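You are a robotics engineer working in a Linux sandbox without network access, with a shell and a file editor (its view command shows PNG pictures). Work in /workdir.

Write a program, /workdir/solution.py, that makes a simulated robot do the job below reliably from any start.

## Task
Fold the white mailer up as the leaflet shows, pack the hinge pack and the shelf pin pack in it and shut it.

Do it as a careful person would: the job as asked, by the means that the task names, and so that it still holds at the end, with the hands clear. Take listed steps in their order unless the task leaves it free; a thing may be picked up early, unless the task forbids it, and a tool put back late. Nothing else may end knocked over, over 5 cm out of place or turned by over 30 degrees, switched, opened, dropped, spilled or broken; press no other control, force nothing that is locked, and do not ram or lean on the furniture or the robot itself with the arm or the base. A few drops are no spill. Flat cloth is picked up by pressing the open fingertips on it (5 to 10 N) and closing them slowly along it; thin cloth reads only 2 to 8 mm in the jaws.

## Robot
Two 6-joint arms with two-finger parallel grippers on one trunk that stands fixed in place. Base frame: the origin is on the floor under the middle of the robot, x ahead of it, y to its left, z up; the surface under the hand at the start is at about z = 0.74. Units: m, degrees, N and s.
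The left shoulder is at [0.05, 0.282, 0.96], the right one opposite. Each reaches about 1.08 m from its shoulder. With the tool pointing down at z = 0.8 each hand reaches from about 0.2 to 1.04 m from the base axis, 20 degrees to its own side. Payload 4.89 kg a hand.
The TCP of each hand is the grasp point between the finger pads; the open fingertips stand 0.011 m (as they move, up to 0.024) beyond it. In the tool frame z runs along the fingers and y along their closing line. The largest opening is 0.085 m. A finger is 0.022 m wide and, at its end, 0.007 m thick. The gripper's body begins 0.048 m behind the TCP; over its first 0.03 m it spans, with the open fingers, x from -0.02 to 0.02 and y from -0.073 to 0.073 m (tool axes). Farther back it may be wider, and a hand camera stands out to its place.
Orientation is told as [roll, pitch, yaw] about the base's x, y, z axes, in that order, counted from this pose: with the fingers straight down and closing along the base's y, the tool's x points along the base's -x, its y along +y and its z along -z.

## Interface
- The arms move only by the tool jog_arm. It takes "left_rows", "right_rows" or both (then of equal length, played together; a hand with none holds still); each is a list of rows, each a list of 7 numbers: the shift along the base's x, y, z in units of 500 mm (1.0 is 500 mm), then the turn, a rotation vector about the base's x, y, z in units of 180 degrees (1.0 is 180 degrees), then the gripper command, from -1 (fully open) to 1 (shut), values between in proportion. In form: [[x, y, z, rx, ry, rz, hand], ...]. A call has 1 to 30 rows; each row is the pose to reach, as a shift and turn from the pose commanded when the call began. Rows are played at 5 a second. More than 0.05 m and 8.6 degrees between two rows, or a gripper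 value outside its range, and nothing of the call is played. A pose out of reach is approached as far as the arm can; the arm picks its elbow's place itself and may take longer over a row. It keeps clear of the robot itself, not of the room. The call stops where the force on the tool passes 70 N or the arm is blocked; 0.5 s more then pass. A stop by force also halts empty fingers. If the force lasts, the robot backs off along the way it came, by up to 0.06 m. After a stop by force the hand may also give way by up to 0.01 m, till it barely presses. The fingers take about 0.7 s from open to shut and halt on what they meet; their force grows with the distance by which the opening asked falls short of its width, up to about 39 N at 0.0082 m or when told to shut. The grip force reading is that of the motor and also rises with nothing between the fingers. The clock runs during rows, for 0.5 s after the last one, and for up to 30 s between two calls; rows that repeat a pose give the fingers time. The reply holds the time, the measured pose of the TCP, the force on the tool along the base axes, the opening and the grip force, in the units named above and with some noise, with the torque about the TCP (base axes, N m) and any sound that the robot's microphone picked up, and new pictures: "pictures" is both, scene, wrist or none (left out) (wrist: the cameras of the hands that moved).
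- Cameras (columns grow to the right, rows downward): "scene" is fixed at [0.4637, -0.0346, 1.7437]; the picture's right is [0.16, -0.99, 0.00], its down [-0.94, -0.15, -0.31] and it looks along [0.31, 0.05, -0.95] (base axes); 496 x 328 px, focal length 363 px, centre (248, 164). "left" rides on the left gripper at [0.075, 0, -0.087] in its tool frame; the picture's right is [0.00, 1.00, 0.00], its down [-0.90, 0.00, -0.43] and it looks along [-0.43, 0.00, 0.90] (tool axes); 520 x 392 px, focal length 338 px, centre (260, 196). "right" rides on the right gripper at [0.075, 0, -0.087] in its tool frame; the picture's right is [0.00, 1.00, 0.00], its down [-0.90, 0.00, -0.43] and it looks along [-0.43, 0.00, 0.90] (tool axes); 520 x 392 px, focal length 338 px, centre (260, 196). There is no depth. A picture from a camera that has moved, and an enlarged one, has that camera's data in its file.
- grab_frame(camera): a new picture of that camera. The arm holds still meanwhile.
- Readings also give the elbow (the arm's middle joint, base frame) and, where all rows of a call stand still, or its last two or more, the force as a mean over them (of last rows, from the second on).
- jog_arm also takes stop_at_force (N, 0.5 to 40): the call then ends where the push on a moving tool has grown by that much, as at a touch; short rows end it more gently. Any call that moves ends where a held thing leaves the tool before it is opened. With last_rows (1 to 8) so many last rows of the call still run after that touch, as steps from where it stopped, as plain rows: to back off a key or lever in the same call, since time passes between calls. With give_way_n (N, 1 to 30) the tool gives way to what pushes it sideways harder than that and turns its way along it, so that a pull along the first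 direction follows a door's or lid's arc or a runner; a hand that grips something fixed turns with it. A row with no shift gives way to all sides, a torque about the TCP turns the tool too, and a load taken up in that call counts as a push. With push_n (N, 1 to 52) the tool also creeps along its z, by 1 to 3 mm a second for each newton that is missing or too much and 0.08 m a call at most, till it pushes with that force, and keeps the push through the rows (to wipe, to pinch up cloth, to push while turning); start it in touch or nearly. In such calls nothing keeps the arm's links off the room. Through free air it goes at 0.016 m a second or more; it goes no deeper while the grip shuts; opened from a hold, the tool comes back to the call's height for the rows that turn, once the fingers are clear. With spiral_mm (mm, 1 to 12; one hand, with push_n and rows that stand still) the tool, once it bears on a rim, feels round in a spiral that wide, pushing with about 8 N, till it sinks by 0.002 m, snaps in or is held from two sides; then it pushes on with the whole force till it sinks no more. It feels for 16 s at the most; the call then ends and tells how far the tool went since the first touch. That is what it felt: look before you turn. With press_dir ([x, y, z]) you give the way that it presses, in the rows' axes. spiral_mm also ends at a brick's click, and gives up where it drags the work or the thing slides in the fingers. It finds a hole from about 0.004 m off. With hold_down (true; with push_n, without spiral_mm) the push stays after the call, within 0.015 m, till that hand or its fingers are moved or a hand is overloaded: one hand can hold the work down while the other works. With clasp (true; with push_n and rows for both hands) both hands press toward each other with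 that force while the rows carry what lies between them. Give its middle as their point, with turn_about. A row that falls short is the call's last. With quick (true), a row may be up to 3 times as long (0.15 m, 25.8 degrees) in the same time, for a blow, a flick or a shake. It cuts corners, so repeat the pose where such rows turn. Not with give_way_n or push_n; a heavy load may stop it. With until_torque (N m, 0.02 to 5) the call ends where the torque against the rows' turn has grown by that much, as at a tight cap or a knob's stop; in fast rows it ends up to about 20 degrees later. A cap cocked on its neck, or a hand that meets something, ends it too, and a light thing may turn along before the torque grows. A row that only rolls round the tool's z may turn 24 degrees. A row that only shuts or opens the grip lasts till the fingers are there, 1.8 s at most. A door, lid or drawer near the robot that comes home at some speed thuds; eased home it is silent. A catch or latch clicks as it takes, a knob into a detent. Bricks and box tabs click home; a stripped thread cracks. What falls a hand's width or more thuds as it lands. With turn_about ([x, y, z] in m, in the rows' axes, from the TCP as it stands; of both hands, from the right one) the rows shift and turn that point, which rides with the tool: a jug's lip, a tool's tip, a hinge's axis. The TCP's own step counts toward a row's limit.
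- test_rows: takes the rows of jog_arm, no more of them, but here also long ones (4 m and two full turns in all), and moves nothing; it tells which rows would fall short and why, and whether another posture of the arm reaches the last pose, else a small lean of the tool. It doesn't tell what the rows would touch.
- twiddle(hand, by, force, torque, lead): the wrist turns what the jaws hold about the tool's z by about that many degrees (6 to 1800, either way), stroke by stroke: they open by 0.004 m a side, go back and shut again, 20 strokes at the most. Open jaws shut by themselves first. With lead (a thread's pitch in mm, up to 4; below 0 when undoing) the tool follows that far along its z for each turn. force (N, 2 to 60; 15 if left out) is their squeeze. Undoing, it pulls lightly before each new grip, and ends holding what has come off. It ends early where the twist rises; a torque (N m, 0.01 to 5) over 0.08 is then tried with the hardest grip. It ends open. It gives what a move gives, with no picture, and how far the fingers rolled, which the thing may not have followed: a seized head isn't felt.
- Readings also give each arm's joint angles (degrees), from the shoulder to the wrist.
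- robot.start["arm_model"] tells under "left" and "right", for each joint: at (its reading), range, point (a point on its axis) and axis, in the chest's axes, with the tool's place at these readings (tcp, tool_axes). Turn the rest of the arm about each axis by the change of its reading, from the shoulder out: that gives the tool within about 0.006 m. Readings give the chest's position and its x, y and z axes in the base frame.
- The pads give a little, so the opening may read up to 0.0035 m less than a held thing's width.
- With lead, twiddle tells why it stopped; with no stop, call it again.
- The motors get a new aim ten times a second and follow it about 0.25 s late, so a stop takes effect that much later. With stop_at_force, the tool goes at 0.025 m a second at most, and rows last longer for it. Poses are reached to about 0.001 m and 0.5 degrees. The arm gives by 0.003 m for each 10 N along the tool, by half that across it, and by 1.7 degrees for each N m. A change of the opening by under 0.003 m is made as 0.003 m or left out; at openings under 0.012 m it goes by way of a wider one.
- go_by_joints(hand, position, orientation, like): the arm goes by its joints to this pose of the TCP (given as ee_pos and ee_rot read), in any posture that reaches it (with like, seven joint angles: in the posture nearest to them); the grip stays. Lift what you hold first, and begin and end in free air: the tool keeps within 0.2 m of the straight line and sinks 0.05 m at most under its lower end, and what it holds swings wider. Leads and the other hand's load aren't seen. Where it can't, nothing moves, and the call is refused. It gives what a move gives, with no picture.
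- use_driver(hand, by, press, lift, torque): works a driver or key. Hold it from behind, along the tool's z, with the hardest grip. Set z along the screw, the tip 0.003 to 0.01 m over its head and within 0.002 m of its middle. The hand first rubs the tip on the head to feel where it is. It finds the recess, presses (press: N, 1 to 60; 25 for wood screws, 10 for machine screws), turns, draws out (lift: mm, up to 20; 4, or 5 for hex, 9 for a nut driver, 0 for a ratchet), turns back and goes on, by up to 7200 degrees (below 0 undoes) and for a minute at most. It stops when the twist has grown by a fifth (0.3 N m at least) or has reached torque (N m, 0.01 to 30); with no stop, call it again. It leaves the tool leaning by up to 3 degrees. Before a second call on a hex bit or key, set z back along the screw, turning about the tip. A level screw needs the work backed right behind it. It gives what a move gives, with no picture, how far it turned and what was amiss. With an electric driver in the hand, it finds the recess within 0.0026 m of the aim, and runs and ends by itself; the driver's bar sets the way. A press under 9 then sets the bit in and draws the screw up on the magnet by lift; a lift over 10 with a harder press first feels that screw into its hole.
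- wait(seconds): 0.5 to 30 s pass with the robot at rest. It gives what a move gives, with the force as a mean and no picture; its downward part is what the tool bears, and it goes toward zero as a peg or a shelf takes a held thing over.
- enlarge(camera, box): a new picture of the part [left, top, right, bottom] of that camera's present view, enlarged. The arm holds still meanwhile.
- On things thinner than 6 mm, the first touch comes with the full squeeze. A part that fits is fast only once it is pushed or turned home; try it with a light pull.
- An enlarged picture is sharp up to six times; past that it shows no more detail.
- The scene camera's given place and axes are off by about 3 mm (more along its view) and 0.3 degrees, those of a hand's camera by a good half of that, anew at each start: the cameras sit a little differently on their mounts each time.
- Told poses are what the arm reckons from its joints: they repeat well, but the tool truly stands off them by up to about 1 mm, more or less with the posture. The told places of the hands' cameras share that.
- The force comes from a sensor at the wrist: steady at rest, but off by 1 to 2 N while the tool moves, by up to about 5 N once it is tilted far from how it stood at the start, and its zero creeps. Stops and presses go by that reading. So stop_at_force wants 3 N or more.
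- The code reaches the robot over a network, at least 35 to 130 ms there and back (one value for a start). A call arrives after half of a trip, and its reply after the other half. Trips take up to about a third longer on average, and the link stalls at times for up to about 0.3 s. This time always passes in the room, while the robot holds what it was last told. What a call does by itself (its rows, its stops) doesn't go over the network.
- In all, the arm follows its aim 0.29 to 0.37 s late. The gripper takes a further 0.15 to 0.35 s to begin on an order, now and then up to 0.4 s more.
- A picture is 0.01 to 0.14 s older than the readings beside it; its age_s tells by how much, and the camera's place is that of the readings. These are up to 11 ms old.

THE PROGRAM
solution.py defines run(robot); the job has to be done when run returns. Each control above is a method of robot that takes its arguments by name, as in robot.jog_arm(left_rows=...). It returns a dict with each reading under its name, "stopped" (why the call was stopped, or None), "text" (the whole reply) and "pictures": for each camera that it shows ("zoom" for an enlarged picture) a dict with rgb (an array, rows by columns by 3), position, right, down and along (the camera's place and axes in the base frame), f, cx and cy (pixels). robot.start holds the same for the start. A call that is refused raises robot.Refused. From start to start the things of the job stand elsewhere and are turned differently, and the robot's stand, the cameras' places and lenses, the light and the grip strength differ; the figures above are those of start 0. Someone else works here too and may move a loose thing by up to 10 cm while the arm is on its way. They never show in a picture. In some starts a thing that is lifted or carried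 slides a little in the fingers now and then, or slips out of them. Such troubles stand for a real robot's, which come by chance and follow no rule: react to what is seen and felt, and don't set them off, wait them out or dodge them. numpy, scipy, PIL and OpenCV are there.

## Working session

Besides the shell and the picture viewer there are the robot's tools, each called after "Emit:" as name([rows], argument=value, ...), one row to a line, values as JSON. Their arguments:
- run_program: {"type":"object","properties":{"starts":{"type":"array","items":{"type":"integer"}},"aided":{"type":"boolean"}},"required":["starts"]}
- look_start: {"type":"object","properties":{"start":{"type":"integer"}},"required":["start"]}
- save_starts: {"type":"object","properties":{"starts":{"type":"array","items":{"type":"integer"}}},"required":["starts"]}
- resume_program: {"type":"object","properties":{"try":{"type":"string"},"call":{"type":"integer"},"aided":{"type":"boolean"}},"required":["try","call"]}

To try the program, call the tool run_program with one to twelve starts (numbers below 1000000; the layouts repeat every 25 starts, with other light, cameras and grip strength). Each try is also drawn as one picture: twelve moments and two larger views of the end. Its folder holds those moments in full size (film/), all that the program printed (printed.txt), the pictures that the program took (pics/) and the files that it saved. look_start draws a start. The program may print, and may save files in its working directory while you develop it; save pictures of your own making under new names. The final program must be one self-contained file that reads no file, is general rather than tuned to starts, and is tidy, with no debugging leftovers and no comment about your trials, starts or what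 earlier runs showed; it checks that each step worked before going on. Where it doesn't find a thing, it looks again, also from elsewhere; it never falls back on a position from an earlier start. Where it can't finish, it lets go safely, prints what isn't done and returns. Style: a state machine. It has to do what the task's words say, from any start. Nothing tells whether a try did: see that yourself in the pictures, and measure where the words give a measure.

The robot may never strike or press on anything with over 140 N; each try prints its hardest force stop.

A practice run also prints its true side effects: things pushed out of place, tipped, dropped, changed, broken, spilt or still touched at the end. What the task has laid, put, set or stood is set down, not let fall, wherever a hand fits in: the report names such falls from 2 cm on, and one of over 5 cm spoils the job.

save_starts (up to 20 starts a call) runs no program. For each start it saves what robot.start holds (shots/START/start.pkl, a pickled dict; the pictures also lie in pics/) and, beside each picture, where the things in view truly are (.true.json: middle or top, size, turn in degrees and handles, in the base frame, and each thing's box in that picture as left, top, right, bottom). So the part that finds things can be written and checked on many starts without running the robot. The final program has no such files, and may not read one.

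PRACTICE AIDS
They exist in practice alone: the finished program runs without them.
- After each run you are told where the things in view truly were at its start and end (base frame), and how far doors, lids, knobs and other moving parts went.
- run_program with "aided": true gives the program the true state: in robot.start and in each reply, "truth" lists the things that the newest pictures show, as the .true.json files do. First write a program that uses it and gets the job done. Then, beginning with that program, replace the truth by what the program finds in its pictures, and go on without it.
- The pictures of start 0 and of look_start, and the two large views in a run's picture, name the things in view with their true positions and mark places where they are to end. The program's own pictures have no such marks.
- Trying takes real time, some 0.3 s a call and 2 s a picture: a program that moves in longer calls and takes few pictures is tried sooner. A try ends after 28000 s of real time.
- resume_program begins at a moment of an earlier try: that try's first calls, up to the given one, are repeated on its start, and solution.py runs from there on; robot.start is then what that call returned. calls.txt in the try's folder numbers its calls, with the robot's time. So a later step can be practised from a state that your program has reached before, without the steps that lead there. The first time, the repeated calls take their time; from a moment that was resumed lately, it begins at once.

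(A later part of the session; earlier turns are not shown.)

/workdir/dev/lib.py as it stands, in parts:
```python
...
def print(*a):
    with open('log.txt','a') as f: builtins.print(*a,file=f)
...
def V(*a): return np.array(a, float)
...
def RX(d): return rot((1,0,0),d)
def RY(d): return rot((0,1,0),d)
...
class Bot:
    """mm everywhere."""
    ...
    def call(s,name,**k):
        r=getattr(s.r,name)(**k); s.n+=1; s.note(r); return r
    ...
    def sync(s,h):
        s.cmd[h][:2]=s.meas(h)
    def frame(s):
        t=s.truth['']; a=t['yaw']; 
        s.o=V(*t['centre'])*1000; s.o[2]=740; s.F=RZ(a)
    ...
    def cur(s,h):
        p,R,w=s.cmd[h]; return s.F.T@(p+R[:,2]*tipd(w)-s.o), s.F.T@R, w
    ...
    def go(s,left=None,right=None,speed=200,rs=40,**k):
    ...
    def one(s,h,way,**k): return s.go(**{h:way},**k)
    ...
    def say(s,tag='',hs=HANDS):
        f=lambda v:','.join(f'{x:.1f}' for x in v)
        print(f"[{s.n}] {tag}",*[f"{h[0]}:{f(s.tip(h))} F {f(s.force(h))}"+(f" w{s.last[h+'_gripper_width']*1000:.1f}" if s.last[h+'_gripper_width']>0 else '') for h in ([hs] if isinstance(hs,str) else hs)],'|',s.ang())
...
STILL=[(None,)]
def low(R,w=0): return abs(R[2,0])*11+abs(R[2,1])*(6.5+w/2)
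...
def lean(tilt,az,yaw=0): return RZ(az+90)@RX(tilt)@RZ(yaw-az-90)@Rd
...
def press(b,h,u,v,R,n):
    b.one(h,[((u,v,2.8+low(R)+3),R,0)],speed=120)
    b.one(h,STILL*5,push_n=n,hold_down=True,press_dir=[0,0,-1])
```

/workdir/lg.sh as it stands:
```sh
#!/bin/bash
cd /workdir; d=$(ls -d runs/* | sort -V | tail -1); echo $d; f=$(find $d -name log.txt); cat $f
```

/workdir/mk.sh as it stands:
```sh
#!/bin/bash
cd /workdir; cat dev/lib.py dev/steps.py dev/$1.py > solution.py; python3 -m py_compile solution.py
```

```bash
cd /workdir && cat > dev/steps.py <<'EOF'
def support(R,n): return 11*abs(n@R[:,0])+6.5*abs(n@R[:,1])
def behind(c,n,R,out=None,over=0):
    a=-R[:,2]; extra=over*max(0,n@a)/max(a@out,0.3) if over else 0
    return (c-n*(support(R,n)+extra+1.4),R,0)
def lid_pose(th,az=0):
    R=lean(np.interp(th,[25,60,120],[58,45,30]),np.interp(th,[25,70],[az,0]),-90)
    t=np.radians(th); rho=np.interp(th,[115,145],[175,140]); u=np.interp(th,[115,145],[64,45])
    return behind(V(u,51.5+rho*np.cos(t),1.4+rho*np.sin(t)),V(0,-np.sin(t),np.cos(t)),R,V(1,0,0),19)
def wall_pose(th):
    R=lean(np.interp(th,[30,60,110],[48,38,24]),np.interp(th,[30,60,110],[-135,-145,-180]))
    t=np.radians(th); d=V(0,-np.cos(t),np.sin(t))
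    return behind(V(-26,-51.5,1.4)+d*np.interp(th,[60,120],[38,42]),V(0,np.sin(t),np.cos(t)),R,d,10)
def ear_pose(s,f,phi,tilt):
    """s side, f -1 front / +1 back; tilt: outward lean of its wall"""
    R=RY(45*s)@Rd; t=np.radians(phi); W=RX(-f*tilt)
    d=W@V(s*np.cos(t),-f*np.sin(t),0); m=W@V(s*np.sin(t),f*np.cos(t),0)
    return behind(V(s*94.9,f*51.5,1.4)+W@V(0,0,16)+d*34,-m,R)
EOF
cat > dev/e11.py <<'EOF'
def run(robot):
    b=Bot(robot); edge=550
    b.frame()
    Rp=RY(28)@Rd; p,Rw,_=wall_pose(-8); print(p)
    b.go(left=[(b.cur('left')[0]+V(0,0,25),),((-30,-70,45),Rw),((-30,-125,35),),((p[0],-125,p[2]),),(p,)],right=[((90,20,215),Rp),((40,20,60),)])
    press(b,'right',30,22,Rp,22); b.say('hold')
    for ths in ((0,15,30),(45,60),(75,90),(105,120),(130,136),(139,),(142,)):
        b.one('left',[wall_pose(t) for t in ths],speed=60); b.say(f'arc {ths}','left')
    b.call('wait',seconds=6); b.say('held')
    b.one('left',[wall_pose(t) for t in (130,115,100,85,70)]+[(wall_pose(70)[0]+V(0,-5,35),)],speed=100); b.say('released')
    b.frame()
    Rg=lean(20,180,-90)
    b.go(left=[((-40,-58,75),Rg,30)],right=[(b.cur('right')[0]+V(50,0,90),)])
    b.one('left',[((-30,-56,26),),(None,None,0),(None,),(None,),((-30,-51.5,26),)],speed=100); b.say('pinched')
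    b.one('left',[((-30,-51.5+32,26),),((-30,-51.5+32,24.5),),(None,)],speed=100); b.say('moved'); b.frame()
    s=1
    for f in (1,-1):
        tl=90-b.truth['back wall']['now'] if f>0 else 0
        p,R,_=ear_pose(s,f,-10,tl)
        b.one('right',[((180,b.cur('right')[0][1],40),R),((180,p[1],p[2]),),(p,)]); b.say('at ear')
        for ths in ((0,15,30,45),(60,75,90),(105,120,135),(150,165)):
            b.one('right',[ear_pose(s,f,t,tl) for t in ths],speed=100); b.say(f'arc {ths}','right')
        b.call('wait',seconds=2)
        b.one('right',[ear_pose(s,f,t,tl) for t in (145,125,105,85)]+[(ear_pose(s,f,85,tl)[0]+V(40,0,5),)],speed=100); b.say(f'released')
EOF
./mk.sh e11; tail -3 runs/022_start5/calls.txt
```

```text
35 61.7 s wait
36 64.8 s jog_arm
37 66.6 s jog_arm
```

Emit:
resume_program(try="runs/022_start5", call=36, aided=true)

```text
start 5: the program ran to its end; ended at 123 s after 29 calls; force stops 0; side effects: mailer front is still touched; picture: runs/024_start5/film.png
truly, at the start (base frame, m): white mailer middle [0.695, -0.064, 0.741], turned -121.0 degrees; hinge pack middle [0.735, 0.212, 0.749], turned -102.0 degrees; white mailer inside top [0.699, -0.066, 0.743], turned -121.0 degrees; shelf pin pack middle [0.933, -0.343, 0.749], turned 149.0 degrees; white mailer right lid wing middle [0.774, -0.235, 0.741], turned to 0.0 degrees (shut 90.0, open 0.0); white mailer right back ear middle [0.701, -0.204, 0.741], turned to 0.0 degrees (shut 90.0, open 0.0); white mailer right inner wall middle [0.601, -0.221, 0.741], turned to 0.0 degrees (shut 90.0, open 0.0); white mailer right wall top middle [0.615, -0.197, 0.741], turned to 0.0 degrees (shut 90.0, open 0.0); white mailer left front ear middle [0.69, 0.076, 0.741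], turned to -0.0 degrees (shut 90.0, open 0.0); white mailer right outer wall middle [0.631, -0.171, 0.741], turned to -0.0 degrees (shut 90.0, open 0.0); white mailer front wall middle [0.629, -0.024, 0.741], turned to 0.0 degrees (shut 90.0, open 0.0); white mailer lid middle [0.828, -0.144, 0.741], turned to -0.0 degrees (shut 90.0, open 0.0); white mailer right front ear middle [0.569, -0.125, 0.741], turned to -0.0 degrees (shut 90.0, open 0.0); white mailer left outer wall middle [0.76, 0.043, 0.741], turned to -0.0 degrees (shut 90.0, open 0.0); white mailer back wall middle [0.762, -0.104, 0.741], turned to -0.0 degrees (shut 90.0, open 0.0); white mailer tuck flap middle [0.89, -0.181, 0.741], turned to -0.0 degrees (shut 90.0, open 0.0)
truly, at the end (base frame, m): white mailer middle [0.654, -0.002, 0.742], turned -91.0 degrees; hinge pack middle [0.736, 0.234, 0.749], turned -110.0 degrees; white mailer inside top [0.658, -0.002, 0.743], turned -91.0 degrees; shelf pin pack middle [0.933, -0.343, 0.749], turned 149.0 degrees; white mailer right wall top middle [0.651, -0.157, 0.742], turned to -0.0 degrees (shut 90.0, open 0.0); white mailer right inner wall middle [0.65, -0.186, 0.742], turned to -0.0 degrees (shut 90.0, open 0.0); white mailer front wall middle [0.603, -0.001, 0.768], turned to 89.7 degrees (shut 90.0, open 0.0); white mailer right outer wall middle [0.652, -0.127, 0.742], turned to 0.1 degrees (shut 90.0, open 0.0); white mailer right front ear middle [0.623, -0.096, 0.767], turned to 90.3 degrees (shut 90.0, open 0.0); white mailer right back ear middle [0.69, -0.096, 0.772], turned to 94.0 degrees (shut 90.0, open 0.0); white mailer left outer wall middle [0.657, 0.123, 0.742], turned to 0.4 degrees (shut 90.0, open 0.0); white mailer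 back wall middle [0.713, -0.003, 0.767], turned to 73.2 degrees (shut 90.0, open 0.0); white mailer left wall top middle [0.657, 0.153, 0.742], turned to 0.0 degrees (shut 90.0, open 0.0); white mailer right lid wing middle [0.733, -0.11, 0.841], turned to 0.6 degrees (shut 90.0, open 0.0); white mailer left back ear middle [0.716, 0.114, 0.765], turned to -1.0 degrees (shut 90.0, open 0.0); white mailer lid middle [0.735, -0.003, 0.84], turned to 0.6 degrees (shut 90.0, open 0.0)
truly, parts that move: white mailer right lid wing turns from 90 (shut) to 0 (open) degrees: 0 at the start, 0 to 0.6 on the way, 0.6 at the end; white mailer right back ear turns from 90 (shut) to 0 (open) degrees: 0 at the start, -11.9 to 168 on the way, 94 at the end; white mailer right inner wall turns from 90 (shut) to 0 (open) degrees: 0 at the start, 0 to 0 on the way, -0 at the end; white mailer right wall top turns from 90 (shut) to 0 (open) degrees: 0 at the start, 0 to 0 on the way, -0 at the end; white mailer left front ear turns from 90 (shut) to 0 (open) degrees: -0 at the start, -3.2 to 0.3 on the way, -1.1 at the end; white mailer right outer wall turns from 90 (shut) to 0 (open) degrees: -0 at the start, -0 to 0.3 on the way, 0.1 at the end; white mailer front wall turns from 90 (shut) to 0 (open) degrees: 0 at the start, -2.3 to 136.1 on the way, 89.7 at the end; white mailer lid turns from 90 (shut) to 0 (open) degrees: -0 at the start, -0 to 11.5 on the way, 0.6 at the end
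```

```bash
cd /workdir && ./lg.sh
```

```text
runs/024_start5
[-26.  -85.4 -30.2]
[3] hold l:-26.1,-85.9,-39.2 F -1.9,-1.5,-0.2 r:30.0,22.1,3.2 F 0.3,-4.5,21.9 | bw=76 fw=1 lid=1 rbe=-1 @1,6,1 y-90
[4] arc (0, 15, 30) l:-25.4,-94.1,-5.0 F -3.4,-3.4,-5.3 | bw=76 fw=16 lbe=-1 lid=1 rbe=-1 @1,7,2 y-91
[5] arc (45, 60) l:-25.7,-84.4,17.9 F -4.2,-5.3,-4.2 | bw=76 fw=45 lid=1 rbe=-1 @1,8,1 y-91
[6] arc (75, 90) l:-25.1,-65.9,32.0 F -1.7,-5.8,-1.9 | bw=76 fw=75 lid=1 rbe=-1 @1,9,1 y-91
[7] arc (105, 120) l:-25.5,-44.0,34.6 F -1.0,-7.4,-0.9 | bw=76 fw=107 lbe=-1 lid=1 rbe=-1 @1,9,1 y-91
[8] arc (130, 136) l:-25.2,-31.4,30.8 F -0.9,-6.9,1.4 | bw=76 fw=129 lbe=-1 lid=1 rbe=-1 @1,9,1 y-91
[9] arc (139,) l:-25.0,-28.8,29.2 F -1.3,-7.3,2.5 | bw=76 fw=134 lbe=-1 lid=1 rbe=-1 @1,9,1 y-91
[10] arc (142,) l:-25.1,-27.6,28.4 F -2.7,-9.7,3.7 | bw=76 fw=136 lbe=-1 lfe=-2 lid=1 rbe=-1 rfe=-2 @1,9,1 y-91
[11] held l:-25.0,-27.1,28.3 F -2.6,-8.7,3.6 r:30.2,24.5,3.2 F -0.4,2.2,22.1 | bw=76 fw=136 lbe=-1 lfe=-3 lid=1 rbe=-1 rfe=-3 @1,9,1 y-91
[12] released l:-24.9,-83.0,58.7 F -1.7,-1.9,-0.1 r:30.2,24.5,3.2 F -0.5,0.7,22.6 | bw=76 fw=80 lbe=-1 lfe=-1 lid=1 rbe=-1 rfe=-1 @1,9,1 y-91
[14] pinched l:-29.6,-51.6,16.7 F -0.7,-1.7,1.1 w3.0 r:78.5,13.7,82.7 F -0.3,1.9,-0.6 | bw=76 fw=90 lbe=-1 lfe=-1 lid=1 rbe=-1 rfe=-1 @3,0,2 y-91
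[15] moved l:-30.0,-19.0,16.5 F -1.7,-1.7,5.1 w3.0 r:78.5,13.7,82.8 F -0.5,2.0,-0.8 | bw=75 fw=90 lbe=-1 lfe=-1 lid=1 rbe=-1 rfe=-1 @2,33,2 y-91
[16] at ear l:-32.6,-52.2,16.5 F -0.3,-0.7,4.4 w3.0 r:128.3,73.7,3.3 F 3.1,1.9,4.3 | bw=75 fw=90 lbe=-1 lfe=-1 rbe=-1 rfe=-1 @0,-1,1 y-91
[17] arc (0, 15, 30, 45) r:128.3,41.1,9.3 F -0.4,3.0,-1.1 | bw=76 fw=90 lbe=-1 lfe=-1 rbe=35 rfe=-1 @1,-3,2 y-93
[18] arc (60, 75, 90) r:100.9,22.6,15.0 F 0.9,2.7,-0.6 | bw=76 fw=90 lbe=-1 lfe=-1 rbe=88 rfe=-1 @0,-1,2 y-91
[19] arc (105, 120, 135) r:78.9,24.4,14.7 F 1.1,1.4,-0.8 | bw=76 fw=90 lfe=-1 lid=1 rbe=135 rfe=-1 @-1,-0,1 y-91
[20] arc (150, 165) r:65.3,36.2,11.2 F 1.7,0.8,-0.5 | bw=75 fw=90 lfe=-1 lid=1 rbe=168 rfe=-1 @-1,-0,2 y-91
[22] released l:-32.4,-52.4,16.2 F 0.1,-1.9,5.8 w3.0 r:144.8,23.1,19.1 F -0.6,2.0,-1.3 | bw=74 fw=90 lbe=-1 lfe=-1 rbe=94 rfe=-1 rlw=1 @0,-1,2 y-91
[23] at ear l:-32.4,-52.4,16.2 F -0.1,-0.8,4.8 w3.0 r:126.2,-70.5,7.0 F -0.4,2.5,-1.4 | bw=74 fw=90 lbe=-1 lfe=-1 lid=1 rbe=94 rfe=-1 @0,-1,2 y-91
[24] arc (0, 15, 30, 45) r:127.6,-36.8,6.6 F 0.7,0.5,-1.0 | bw=74 fw=90 lbe=-1 lfe=-1 rbe=94 rfe=42 rlw=1 @-1,-0,1 y-91
[25] arc (60, 75, 90) r:101.0,-18.2,6.7 F 0.7,1.3,-1.0 | bw=74 fw=90 lbe=-1 lfe=-1 rbe=94 rfe=88 rlw=1 @-1,-0,2 y-91
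[26] arc (105, 120, 135) r:79.8,-18.5,6.6 F 0.9,2.5,-0.6 | bw=74 fw=90 lbe=-1 lfe=-1 rbe=94 rfe=131 rlw=1 @0,-1,2 y-91
[27] arc (150, 165) r:65.4,-29.5,6.9 F 0.8,2.7,-1.3 | bw=74 fw=90 lbe=-1 lfe=-1 rbe=94 rfe=161 rlw=1 @0,-1,2 y-91
[29] released l:-32.5,-52.4,15.9 F -2.3,-0.6,4.2 w3.0 r:144.3,-18.1,11.6 F -0.5,1.8,-0.9 | bw=73 fw=90 lbe=-1 lfe=-1 rbe=94 rfe=90 rlw=1 @0,-1,2 y-91
```

```bash
cd /workdir && cat >> dev/lib.py <<'EOF'
def off(b,h,d=(0,0,15)):
    b.one(h,[(b.cur(h)[0]+V(*d),)]+STILL*2); b.sync(h)
def hand_of(s): return 'right' if s>0 else 'left'
EOF
cat >> dev/steps.py <<'EOF'
def back_wall(b):
    b.frame()
    Rh=lean(65,-97,-7); Rs=lean(35,-125); p,Rp,_=lid_pose(14); z=low(Rp)+3
    b.go(left=[((-25,-92,60),Rs,0),((-25,-92,2.8+low(Rs)+3),)],right=[((110,228,100),Rp,0),((110,228,z),)])
    b.one('left',[((-25,-92,2.8+low(Rs)-8),)]+STILL,speed=20); b.say('seesaw')
    b.one('right',[((64,228,z),)])
    b.one('left',[((-25,-92,2.8+low(Rs)+6),None,None,60),((-15,-70,40),),((0,-24,40),Rh)]); b.say('rest')
    press(b,'left',0,-24,Rh,22)
    b.one('right',[lid_pose(t) for t in (20,30,45,60,75,90,105,120,130,140,146)],speed=150)
    b.call('wait',seconds=6); b.say('held')
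    b.one('right',[lid_pose(t) for t in (130,115,100,85,72)]+[(lid_pose(72)[0]+V(70,0,20),)],speed=200); b.say('released')
    off(b,'left')
def front_wall(b):
    b.frame()
    Rp=RY(28)@Rd; p,Rw,_=wall_pose(0); p=p-V(0,0,4)
    b.go(left=[((-30,-70,45),Rw),((-30,-125,35),),((p[0],-125,p[2]),),(p,)],right=[((170,120,200),),((170,10,190),Rp),((40,15,60),)]); b.say('ready')
    press(b,'right',30,20,Rp,22); b.say('hold')
    b.one('left',[wall_pose(t) for t in (0,15,30,45,60,75,90,105,120,130,136,142)],speed=70)
    b.call('wait',seconds=6); b.say('held')
    b.one('left',[wall_pose(t) for t in (130,115,100,85,70)]+[(wall_pose(70)[0]+V(0,-5,35),)],speed=100); b.say('released')
    off(b,'right',(10,0,20))
def pinch(b,s,shift=0):
    """the hand of side s takes the front wall"""
    b.frame(); h=hand_of(s); o=hand_of(-s)
    Rg=lean(20,90-90*s,90*s)
    b.go(**{h:[((60*s,-58,110),Rg,30),((45*s,-58,70),)],o:[((-110*s,min(b.cur(o)[0][1],0),110),)]})
    b.one(h,[((30*s,-56,26),),(None,None,0),(None,),(None,),((30*s,-51.5,26),)],speed=100)
    b.one(h,[((30*s,-51.5+shift,26),),((30*s,-51.5+shift,24.5),),(None,)],speed=100); b.say('pinched'); b.frame()
def unpinch(b,s):
    h=hand_of(s); p=b.cur(h)[0]
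    b.one(h,[(p+V(0,0,1.5),),(None,None,30),(None,),(p+V(20*s,0,55),),(p+V(80*s,0,85),None,0)])
def ears(b,s):
    h=hand_of(s)
    for f in (1,-1):
        tl=90-b.truth['back wall']['now'] if f>0 else 0
        p,R,_=ear_pose(s,f,-12,tl); c=b.cur(h)[0]
        b.one(h,([((185*s,0,90),R,0)] if f>0 else [])+[((185*s,10*f,30),R),((185*s,p[1],p[2]),),(p,)])
        b.one(h,[ear_pose(s,f,t,tl) for t in range(0,166,15)],speed=100)
        b.call('wait',seconds=2); b.say('held',h)
        b.one(h,[ear_pose(s,f,t,tl) for t in (145,125,105,85)]+[(ear_pose(s,f,85,tl)[0]+V(40*s,0,5),)],speed=120)
    b.one(h,[((185*s,-20,80),)]); b.say('ears done')
def side(b,s):
    h=hand_of(s); o=hand_of(-s); M=V(s,1,1); v=-5
    def R(t): return RY(t*s)@Rd
    def up(al):
        t=np.radians(al); d=V(np.cos(t),0,np.sin(t)); n=V(-np.sin(t),0,np.cos(t))
        return behind(M*(V(98.3,v,1.4)+92*d),M*n,R(np.interp(al,[20,100],[48,25])),M*d,19)
    def over(ph):
        t=np.radians(ph); d=V(-np.sin(t),0,np.cos(t)); n=V(-np.cos(t),0,-np.sin(t))
        return behind(M*(V(98.3-4*ph/90,v,54.4)+39*d),M*n,R(np.interp(ph,[10,70],[25,0])))
    p0,R0_,_=b.cur(o); piv=M*V(-100,0,0); Q=RY(-11*s)
    b.go(**{o:[(piv+Q@(p0+V(0,0,2)-piv),Q@R0_)],h:[(M*V(240,v,80),R(48),0),(M*V(240,v,14),)]}); b.say('rolled')
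    b.one(h,[(M*V(188,v,14),)])
    b.go(**{o:[(p0,R0_)],h:[up(25)]},speed=60); b.say('down')
    for al in ((40,55,70),(85,100)):
        b.one(h,[up(a) for a in al],speed=100); b.say(f'up {al}',h)
    for ph in ((20,35,50),(65,80)):
        b.one(h,[over(a) for a in ph],speed=60); b.say(f'over {ph}',h)
    def jaws(L,T,z): return (M*V((L+T)/2,v,z),R(0),T-L)
    p=b.cur(h)[0]; L=s*p[0]; z=p[2]
    b.one(h,[jaws(L,L+52,z)]+STILL,speed=14,pictures='both'); b.say('open',h)
    b.one(h,[jaws(L,L+52,40)],speed=40); b.say('down',h)
    b.one(h,[jaws(60,103,28)],speed=20); b.say('down',h)
    b.one(h,[jaws(72,101.5,16)],speed=20); b.say('down',h)
    r=b.one(h,[jaws(86,101,12)]+STILL,speed=10); b.say('down',h); print(r.get('sound'))
    r=b.one(h,[(M*V(94.9,v,12),None,0)]+STILL*4,speed=10,pictures='both'); b.say('pinch'); print(r['text'][-300:])
    r=b.one(h,[(None,None,26)]+STILL*3); b.say('opened')
    b.one(h,[(M*V(94.9,v,80),),(M*V(150,-20,110),None,0)]); b.say('away')
EOF
cat > dev/e13.py <<'EOF'
def run(robot):
    b=Bot(robot)
    back_wall(b); front_wall(b)
    pinch(b,-1,32); ears(b,1); unpinch(b,-1)
    pinch(b,1); ears(b,-1); side(b,-1)
EOF
./mk.sh e13
```

```text
(no output)
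```

Emit:
resume_program(try="runs/021_start5", call=20, aided=true)

```text
start 5: the program ran to its end; ended at 171 s after 57 calls; force stops 0; side effects: mailer front is still touched; picture: runs/025_start5/film.png
truly, at the start (base frame, m): white mailer middle [0.695, -0.064, 0.741], turned -121.0 degrees; hinge pack middle [0.735, 0.212, 0.749], turned -102.0 degrees; white mailer inside top [0.699, -0.066, 0.743], turned -121.0 degrees; shelf pin pack middle [0.933, -0.343, 0.749], turned 149.0 degrees; white mailer right lid wing middle [0.774, -0.235, 0.741], turned to 0.0 degrees (shut 90.0, open 0.0); white mailer right back ear middle [0.701, -0.204, 0.741], turned to 0.0 degrees (shut 90.0, open 0.0); white mailer right inner wall middle [0.601, -0.221, 0.741], turned to 0.0 degrees (shut 90.0, open 0.0); white mailer right wall top middle [0.615, -0.197, 0.741], turned to 0.0 degrees (shut 90.0, open 0.0); white mailer left front ear middle [0.69, 0.076, 0.741], turned to -0.0 degrees (shut 90.0, open 0.0); white mailer right outer wall middle [0.631, -0.171, 0.741], turned to -0.0 degrees (shut 90.0, open 0.0); white mailer front wall middle [0.629, -0.024, 0.741], turned to 0.0 degrees (shut 90.0, open 0.0); white mailer lid middle [0.828, -0.144, 0.741], turned to -0.0 degrees (shut 90.0, open 0.0); white mailer right front ear middle [0.569, -0.125, 0.741], turned to -0.0 degrees (shut 90.0, open 0.0); white mailer left outer wall middle [0.76, 0.043, 0.741], turned to -0.0 degrees (shut 90.0, open 0.0); white mailer back wall middle [0.762, -0.104, 0.741], turned to -0.0 degrees (shut 90.0, open 0.0); white mailer tuck flap middle [0.89, -0.181, 0.741], turned to -0.0 degrees (shut 90.0, open 0.0)
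truly, at the end (base frame, m): white mailer middle [0.658, -0.005, 0.742], turned -93.0 degrees; hinge pack middle [0.737, 0.234, 0.749], turned -109.0 degrees; white mailer inside top [0.662, -0.005, 0.743], turned -93.0 degrees; shelf pin pack middle [0.933, -0.343, 0.749], turned 149.0 degrees; white mailer front wall middle [0.607, -0.002, 0.768], turned to 89.6 degrees (shut 90.0, open 0.0); white mailer right front ear middle [0.624, -0.097, 0.767], turned to 92.1 degrees (shut 90.0, open 0.0); white mailer left inner wall middle [0.664, 0.104, 0.801], turned to 65.2 degrees (shut 90.0, open 0.0); white mailer left wall top middle [0.665, 0.127, 0.786], turned to 36.2 degrees (shut 90.0, open 0.0); white mailer right back ear middle [0.69, -0.101, 0.772], turned to 90.5 degrees (shut 90.0, open 0.0); white mailer right outer wall middle [0.651, -0.129, 0.742], turned to 0.8 degrees (shut 90.0, open 0.0); white mailer left lid wing middle [0.746, 0.097, 0.841], turned to 0.5 degrees (shut 90.0, open 0.0); white mailer left outer wall middle [0.664, 0.11, 0.762], turned to 51.2 degrees (shut 90.0, open 0.0); white mailer back wall middle [0.717, -0.008, 0.767], turned to 72.7 degrees (shut 90.0, open 0.0); white mailer left front ear middle [0.634, 0.091, 0.767], turned to 91.2 degrees (shut 90.0, open 0.0); white mailer lid middle [0.74, -0.009, 0.84], turned to 0.3 degrees (shut 90.0, open 0.0); white mailer right lid wing middle [0.734, -0.115, 0.841], turned to 0.9 degrees (shut 90.0, open 0.0)
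truly, parts that move: white mailer right lid wing turns from 90 (shut) to 0 (open) degrees: 0 at the start, 0 to 0.9 on the way, 0.9 at the end; white mailer right back ear turns from 90 (shut) to 0 (open) degrees: 0 at the start, -5.5 to 161.5 on the way, 90.5 at the end; white mailer right inner wall turns from 90 (shut) to 0 (open) degrees: 0 at the start, 0 to 0.4 on the way, 0.4 at the end; white mailer right wall top turns from 90 (shut) to 0 (open) degrees: 0 at the start, 0 to 1.3 on the way, 1.2 at the end; white mailer left front ear turns from 90 (shut) to 0 (open) degrees: -0 at the start, -0 to 162.8 on the way, 91.2 at the end; white mailer right outer wall turns from 90 (shut) to 0 (open) degrees: -0 at the start, -0 to 9.7 on the way, 0.8 at the end; white mailer front wall turns from 90 (shut) to 0 (open) degrees: 0 at the start, -2.1 to 128.6 on the way, 89.6 at the end; white mailer lid turns from 90 (shut) to 0 (open) degrees: -0 at the start, -0 to 13 on the way, 0.3 at the end
```

```bash
cd /workdir && ./lg.sh
```

```text
runs/025_start5
[2] seesaw l:-25.0,-92.4,2.4 F -0.6,0.0,0.7 r:109.9,227.6,12.5 F 0.1,2.4,-0.5 | fw=-2 rbe=1 @-0,-1,11 y-90 tilt 8
[4] rest l:-0.4,-24.0,40.1 F -2.1,0.4,-1.4 r:63.9,227.3,12.6 F 0.4,2.2,-0.9 | fw=-1 rbe=1 @-0,-2,10 y-90 tilt 7
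[8] held l:-0.6,-24.2,12.3 F -2.5,0.9,22.6 r:45.2,-59.7,89.0 F -0.6,2.1,3.5 | bw=137 fw=1 lbe=-6 lid=12 rbe=-6 tf=-2 @-0,-1,1 y-90
[9] released l:-0.6,-24.2,12.4 F -3.7,1.3,21.3 r:134.4,120.6,183.4 F -0.1,1.5,-0.7 | bw=79 fw=1 lbe=-1 lid=1 rbe=-1 tf=-1 @-0,-1,1 y-90
[11] ready l:-25.9,-89.8,-25.7 F -1.7,-1.5,-1.0 r:39.9,14.5,60.6 F -0.6,1.6,-0.4 | bw=78 fw=1 lid=1 rbe=-1 tf=-1 @0,8,1 y-91
[13] hold l:-25.7,-90.2,-25.4 F -1.8,-1.7,-1.1 r:29.5,19.2,3.2 F -0.0,-4.6,20.8 | bw=78 fw=1 lid=1 rbe=-1 @0,8,1 y-91
[15] held l:-24.9,-26.2,36.5 F -0.9,-4.3,1.5 r:29.6,20.8,3.4 F -1.5,-1.8,21.8 | bw=77 fw=129 lbe=-1 lid=1 rbe=-1 @0,10,1 y-92
[16] released l:-25.5,-83.1,68.5 F -1.9,-1.9,-0.6 r:29.6,20.7,3.4 F -1.6,-1.2,21.8 | bw=77 fw=75 lbe=-1 lid=1 rbe=-1 @0,10,1 y-92
[20] pinched l:-29.9,-20.0,26.4 F -0.3,-2.9,6.9 w3.0 r:110.3,0.1,110.1 F -0.4,1.2,-1.5 | bw=74 fw=90 lbe=-1 lid=1 rbe=-1 @-1,32,1 y-92
[23] held r:65.4,36.9,21.9 F 0.7,1.1,-1.1 | bw=73 fw=90 lid=1 rbe=161 rlw=1 @-0,1,1 y-92
[27] held r:65.9,-29.9,17.6 F -0.4,2.9,-0.9 | bw=72 fw=90 lbe=-1 rbe=91 rfe=165 rlw=1 @1,0,1 y-92
[29] ears done l:-28.6,-51.3,26.3 F -3.6,-1.3,5.8 w3.0 r:185.4,-20.3,79.8 F -0.2,1.7,-0.9 | bw=72 fw=90 lbe=-1 rbe=91 rfe=92 rlw=1 @1,0,1 y-92
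[33] pinched l:-109.4,-57.3,110.7 F -0.6,-1.6,0.9 r:30.1,-51.4,25.9 F 0.2,0.7,2.8 w3.0 | bw=71 fw=90 rbe=91 rfe=92 @1,0,2 y-93
[36] held l:-64.9,36.7,23.4 F -2.2,-2.5,1.0 | bw=71 fw=90 lbe=161 llw=0 rbe=91 rfe=92 @1,0,1 y-94
[40] held l:-65.9,-29.5,17.9 F -2.3,-1.2,1.4 | bw=71 fw=90 lbe=90 lfe=163 llw=0 rbe=91 rfe=92 @0,0,1 y-93
[42] ears done l:-184.3,-20.8,80.1 F -1.4,-1.9,0.7 r:29.7,-51.4,25.6 F -0.2,1.4,1.7 w3.0 | bw=71 fw=90 lbe=90 lfe=91 llw=0 rbe=91 rfe=92 @1,0,2 y-93
[43] rolled l:-240.0,-5.2,14.2 F -1.7,-1.9,0.5 r:35.9,-51.7,39.7 F -0.8,1.4,0.0 w3.0 | bw=71 fw=90 lfe=91 rbe=90 rfe=92 row=10 rwt=1 @3,0,21 y-93 tilt 11
[45] down l:-187.5,-5.3,27.7 F -2.0,-1.5,-0.4 r:29.2,-51.4,25.8 F 0.4,1.4,3.6 w3.0 | bw=71 fw=90 lbe=90 lfe=91 liw=8 llw=0 low=20 lwt=9 rbe=90 rfe=92 row=1 rwt=1 @0,0,2 y-93
[46] up (40, 55, 70) l:-137.3,-5.5,85.1 F -2.2,-1.7,0.0 | bw=71 fw=90 lbe=90 lfe=91 liw=6 llw=0 low=66 lwt=6 rbe=90 rfe=92 row=1 rwt=1 @0,0,2 y-93
[47] up (85, 100) l:-89.7,-5.4,93.3 F -3.3,-1.7,0.2 | bw=71 fw=90 lbe=91 lfe=91 liw=9 llw=0 low=90 lwt=10 rbe=90 rfe=92 row=1 @1,0,2 y-93
[48] over (20, 35, 50) l:-69.3,-5.1,83.8 F -2.5,-1.1,1.8 | bw=71 fw=90 lbe=93 lfe=91 liw=13 llw=0 low=91 lwt=37 rbe=90 rfe=92 row=1 @1,0,2 y-93
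[49] over (65, 80) l:-57.1,-5.4,64.5 F -1.0,0.2,2.6 | bw=71 fw=90 lbe=99 lfe=91 liw=18 llw=0 low=90 lwt=62 rbe=90 rfe=92 row=1 @1,0,1 y-93
[50] open l:-82.6,-5.1,64.6 F -0.6,-1.3,1.3 w52.9 | bw=71 fw=90 lbe=95 lfe=91 liw=14 llw=0 low=87 lwt=70 rbe=90 row=1 rwt=1 @1,0,1 y-93
[51] down l:-82.3,-5.0,41.6 F -0.4,-0.2,3.9 w52.9 | bw=72 fw=90 lbe=99 lfe=91 liw=55 llw=0 low=90 lwt=60 rbe=90 row=1 rwt=1 @0,0,2 y-93
[52] down l:-81.3,-5.2,28.9 F 0.1,-0.1,3.0 w42.5 | bw=71 fw=90 lbe=92 lfe=91 liw=78 llw=0 low=89 lwt=55 rbe=90 row=1 rwt=1 @0,0,1 y-93
[53] down l:-85.3,-4.9,21.4 F 2.6,-3.2,11.1 w30.0 | bw=71 fw=90 lbe=89 lfe=91 liw=100 llw=0 low=89 lwt=49 rbe=90 row=1 rwt=1 @0,0,1 y-93
[54] down l:-90.7,-4.6,17.1 F 9.2,-1.1,9.9 w21.1 | bw=72 fw=89 lbe=89 lfe=91 liw=116 llw=0 low=90 lwt=46 rbe=90 row=1 rwt=1 @-1,-0,1 y-93
None
[55] pinch l:-91.8,-4.9,16.2 F 9.4,0.6,7.4 w18.9 r:27.6,-51.2,25.5 F -6.1,2.7,0.2 w3.3 | bw=72 fw=89 lfe=91 liw=117 llw=0 low=90 lwt=48 rbe=90 rlw=1 row=1 rwt=1 @-1,-0,1 y-93
r_force: 25.4
right_joint angles: [16.4, 36.2, 0.0, 104.1, 147.7, 70.8, -69.4]
right_elbow: [0.299, -0.342, 1.3031]
left joints allow a turn about the tool's z of: [190.0, -160.0]
chest position: [-0.0002, -0.0001, 0.9599]
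chest axes: [[1.0, 0.0, 0.0002], [0.0, 1.0, 0.0001], [-0.0002, -0.0001, 1.0]]
[56] opened l:-90.8,-4.7,18.4 F 8.7,-2.2,12.4 w28.1 r:27.6,-51.2,25.4 F -7.6,2.4,1.0 w3.3 | bw=73 fw=89 lfe=91 liw=110 llw=0 low=89 lwt=46 rbe=90 rlw=1 row=1 rwt=1 @-1,-0,1 y-93
[57] away l:-149.3,-20.0,110.2 F -0.1,-0.2,-0.1 r:29.2,-51.6,25.6 F -0.4,-0.0,2.5 w3.0 | bw=73 fw=90 lfe=91 liw=65 llw=0 low=51 lwt=36 rbe=90 rlw=1 row=1 rwt=1 @1,0,2 y-93
```

```bash
cd /workdir && ls && ls runs | tail -5 && cat dev/lib.py
```

```text
__pycache__
dev
geo.py
lg.sh
mk.sh
mont.py
pics
rect.py
rect2.py
runs
shots
solution.py
start0
tab.py
021_start5
022_start5
023_start13
024_start5
025_start5
import numpy as np
from scipy.spatial.transform import Rotation as Rot
np.set_printoptions(precision=1, suppress=True, linewidth=200)
import builtins
def print(*a):
    with open('log.txt','a') as f: builtins.print(*a,file=f)
R0 = np.diag([-1.0, 1.0, -1.0])
HANDS = ('left', 'right')
def V(*a): return np.array(a, float)
def unit(v): v=np.asarray(v,float); return v/np.linalg.norm(v)
def rot(axis, deg): return Rot.from_rotvec(unit(axis)*np.radians(deg)).as_matrix()
def RX(d): return rot((1,0,0),d)
def RY(d): return rot((0,1,0),d)
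def RZ(d): return rot((0,0,1),d)
def tipd(w):
    s = w/114.3-0.087
    return 24.0-57.15*(0.9962-np.sqrt(1-s*s))*13/13.8
def tool(z, y):
    z=unit(z); y=np.asarray(y,float); y=unit(y-z*(y@z)); return np.column_stack([np.cross(y,z),y,z])

class Bot:
    """mm everywhere."""
    def __init__(s, robot):
        s.r=robot; s.last=robot.start; s.truth={}; s.n=0
        s.note(robot.start)
        s.cmd={}
        for h in HANDS:
            p,R=s.meas(h); s.cmd[h]=[p,R,s.last[h+'_gripper_width']*1000]
            if s.last[h+'_finger_force']>10 or s.cmd[h][2]<2: s.cmd[h][2]=0
        s.F=np.eye(3); s.o=np.zeros(3)
    def note(s,r):
        if 'left_ee_pos' in r: s.last=r
        for t in r.get('truth',[]): s.truth[t['name'].replace('white mailer','').strip()]=t
        s.seen=[t['name'].replace('white mailer','').strip() for t in r.get('truth',[])]
    def call(s,name,**k):
        r=getattr(s.r,name)(**k); s.n+=1; s.note(r); return r
    def meas(s,h):
        return V(*s.last[h+'_ee_pos'])*1000, Rot.from_euler('xyz',s.last[h+'_ee_rot'],degrees=True).as_matrix()@R0
    def sync(s,h):
        s.cmd[h][:2]=s.meas(h)
    def frame(s):
        t=s.truth['']; a=t['yaw']; 
        s.o=V(*t['centre'])*1000; s.o[2]=740; s.F=RZ(a)
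    def tip(s,h):
        p,R=s.meas(h); return s.F.T@(p+R[:,2]*tipd(s.last[h+'_gripper_width']*1000)-s.o)
    def cur(s,h):
        p,R,w=s.cmd[h]; return s.F.T@(p+R[:,2]*tipd(w)-s.o), s.F.T@R, w
    def force(s,h): return s.F.T@V(*s.last[h+'_contact_force'])
    def rows(s,h,way,speed,rs=40):
        """way: list of (tip, R, w[, speed]) in the work frame; None keeps."""
        p,R,w=s.cur(h); out=[]
        for e in way:
            e=list(e)+[None]*(4-len(e))
            p1=p if e[0] is None else V(*e[0]); R1=R if e[1] is None else e[1]; w1=w if e[2] is None else e[2]; sp=e[3] or speed
            rv=Rot.from_matrix(R1@R.T).as_rotvec()
            n=max(1,int(np.ceil(max((np.linalg.norm(p1-p)+np.linalg.norm(rv)*24)/(sp/5),np.degrees(np.linalg.norm(rv))/(rs/5),abs(w1-w)/25)-1e-6)))
            for i in range(1,n+1):
                t=i/n; Ri=s.F@Rot.from_rotvec(rv*t).as_matrix()@R; wi=w+(w1-w)*t
                out.append((s.o+s.F@(p+(p1-p)*t)-Ri[:,2]*tipd(wi),Ri,wi))
            p,R,w=p1,R1,w1
        return out
    def enc(s,h,rows):
        p,R,_=s.cmd[h]
        return [[*map(float,(q-p)/500),*map(float,Rot.from_matrix(Q@R.T).as_rotvec()/np.pi),float(np.clip(1-2*w/85,-1,1))] for q,Q,w in rows]
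    def go(s,left=None,right=None,speed=200,rs=40,**k):
        rr={h:s.rows(h,w,speed,rs) for h,w in (('left',left),('right',right)) if w}
        n=max(map(len,rr.values()))
        for h in rr: rr[h]+= [rr[h][-1]]*(n-len(rr[h]))
        i=0
        while i<n:
            j=min(n,i+30)
            for h in rr:
                while j>i+1 and max(Rot.from_matrix(x[1]@s.cmd[h][1].T).magnitude() for x in rr[h][i:j])>2.9: j-=1
            kk=dict(k)
            if j<n: kk.pop('pictures',None)
            r=s.call('jog_arm',**{h+'_rows':s.enc(h,rr[h][i:j]) for h in rr},**kk)
            for h in rr: s.cmd[h]=list(rr[h][j-1])
            if r['stopped']:
                if 'stop_at_force' not in k: print('STOP',s.n,r['stopped'])
                for h in rr: s.sync(h)
                return r
            if 'push_n' not in k and any(np.linalg.norm(s.meas(h)[0]-s.cmd[h][0])>12 for h in rr):
                print('SHORT',s.n,j-i,r['text']); raise SystemExit
            if 'push_n' in k:
                for h in rr: s.sync(h)
            i=j
        return r
    def one(s,h,way,**k): return s.go(**{h:way},**k)
    def ang(s):
        short=lambda n:''.join(x[0] for x in n.split()) if n!='lid' else 'lid'
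        t=s.truth['']
        return ' '.join(f"{short(n)}={s.truth[n]['now']:.0f}" for n in sorted(s.seen) if 'now' in s.truth[n] and abs(s.truth[n]['now'])>0.4)+f" @{','.join(f'{x:.0f}' for x in s.F.T@(V(*t['centre'])*1000-s.o))} y{t['yaw']:.0f}"+(f" tilt {t['tilt']}" if t['tilt'] else '')
    def say(s,tag='',hs=HANDS):
        f=lambda v:','.join(f'{x:.1f}' for x in v)
        print(f"[{s.n}] {tag}",*[f"{h[0]}:{f(s.tip(h))} F {f(s.force(h))}"+(f" w{s.last[h+'_gripper_width']*1000:.1f}" if s.last[h+'_gripper_width']>0 else '') for h in ([hs] if isinstance(hs,str) else hs)],'|',s.ang())
Rd=tool((0,0,-1),(-1,0,0))
STILL=[(None,)]
def low(R,w=0): return abs(R[2,0])*11+abs(R[2,1])*(6.5+w/2)
def pol(th,r): return r*np.cos(np.radians(th)), r*np.sin(np.radians(th))
def lean(tilt,az,yaw=0): return RZ(az+90)@RX(tilt)@RZ(yaw-az-90)@Rd
def wrap(a): return (a+180)%360-180
def press(b,h,u,v,R,n):
    b.one(h,[((u,v,2.8+low(R)+3),R,0)],speed=120)
    b.one(h,STILL*5,push_n=n,hold_down=True,press_dir=[0,0,-1])
def off(b,h,d=(0,0,15)):
    b.one(h,[(b.cur(h)[0]+V(*d),)]+STILL*2); b.sync(h)
def hand_of(s): return 'right' if s>0 else 'left'
```

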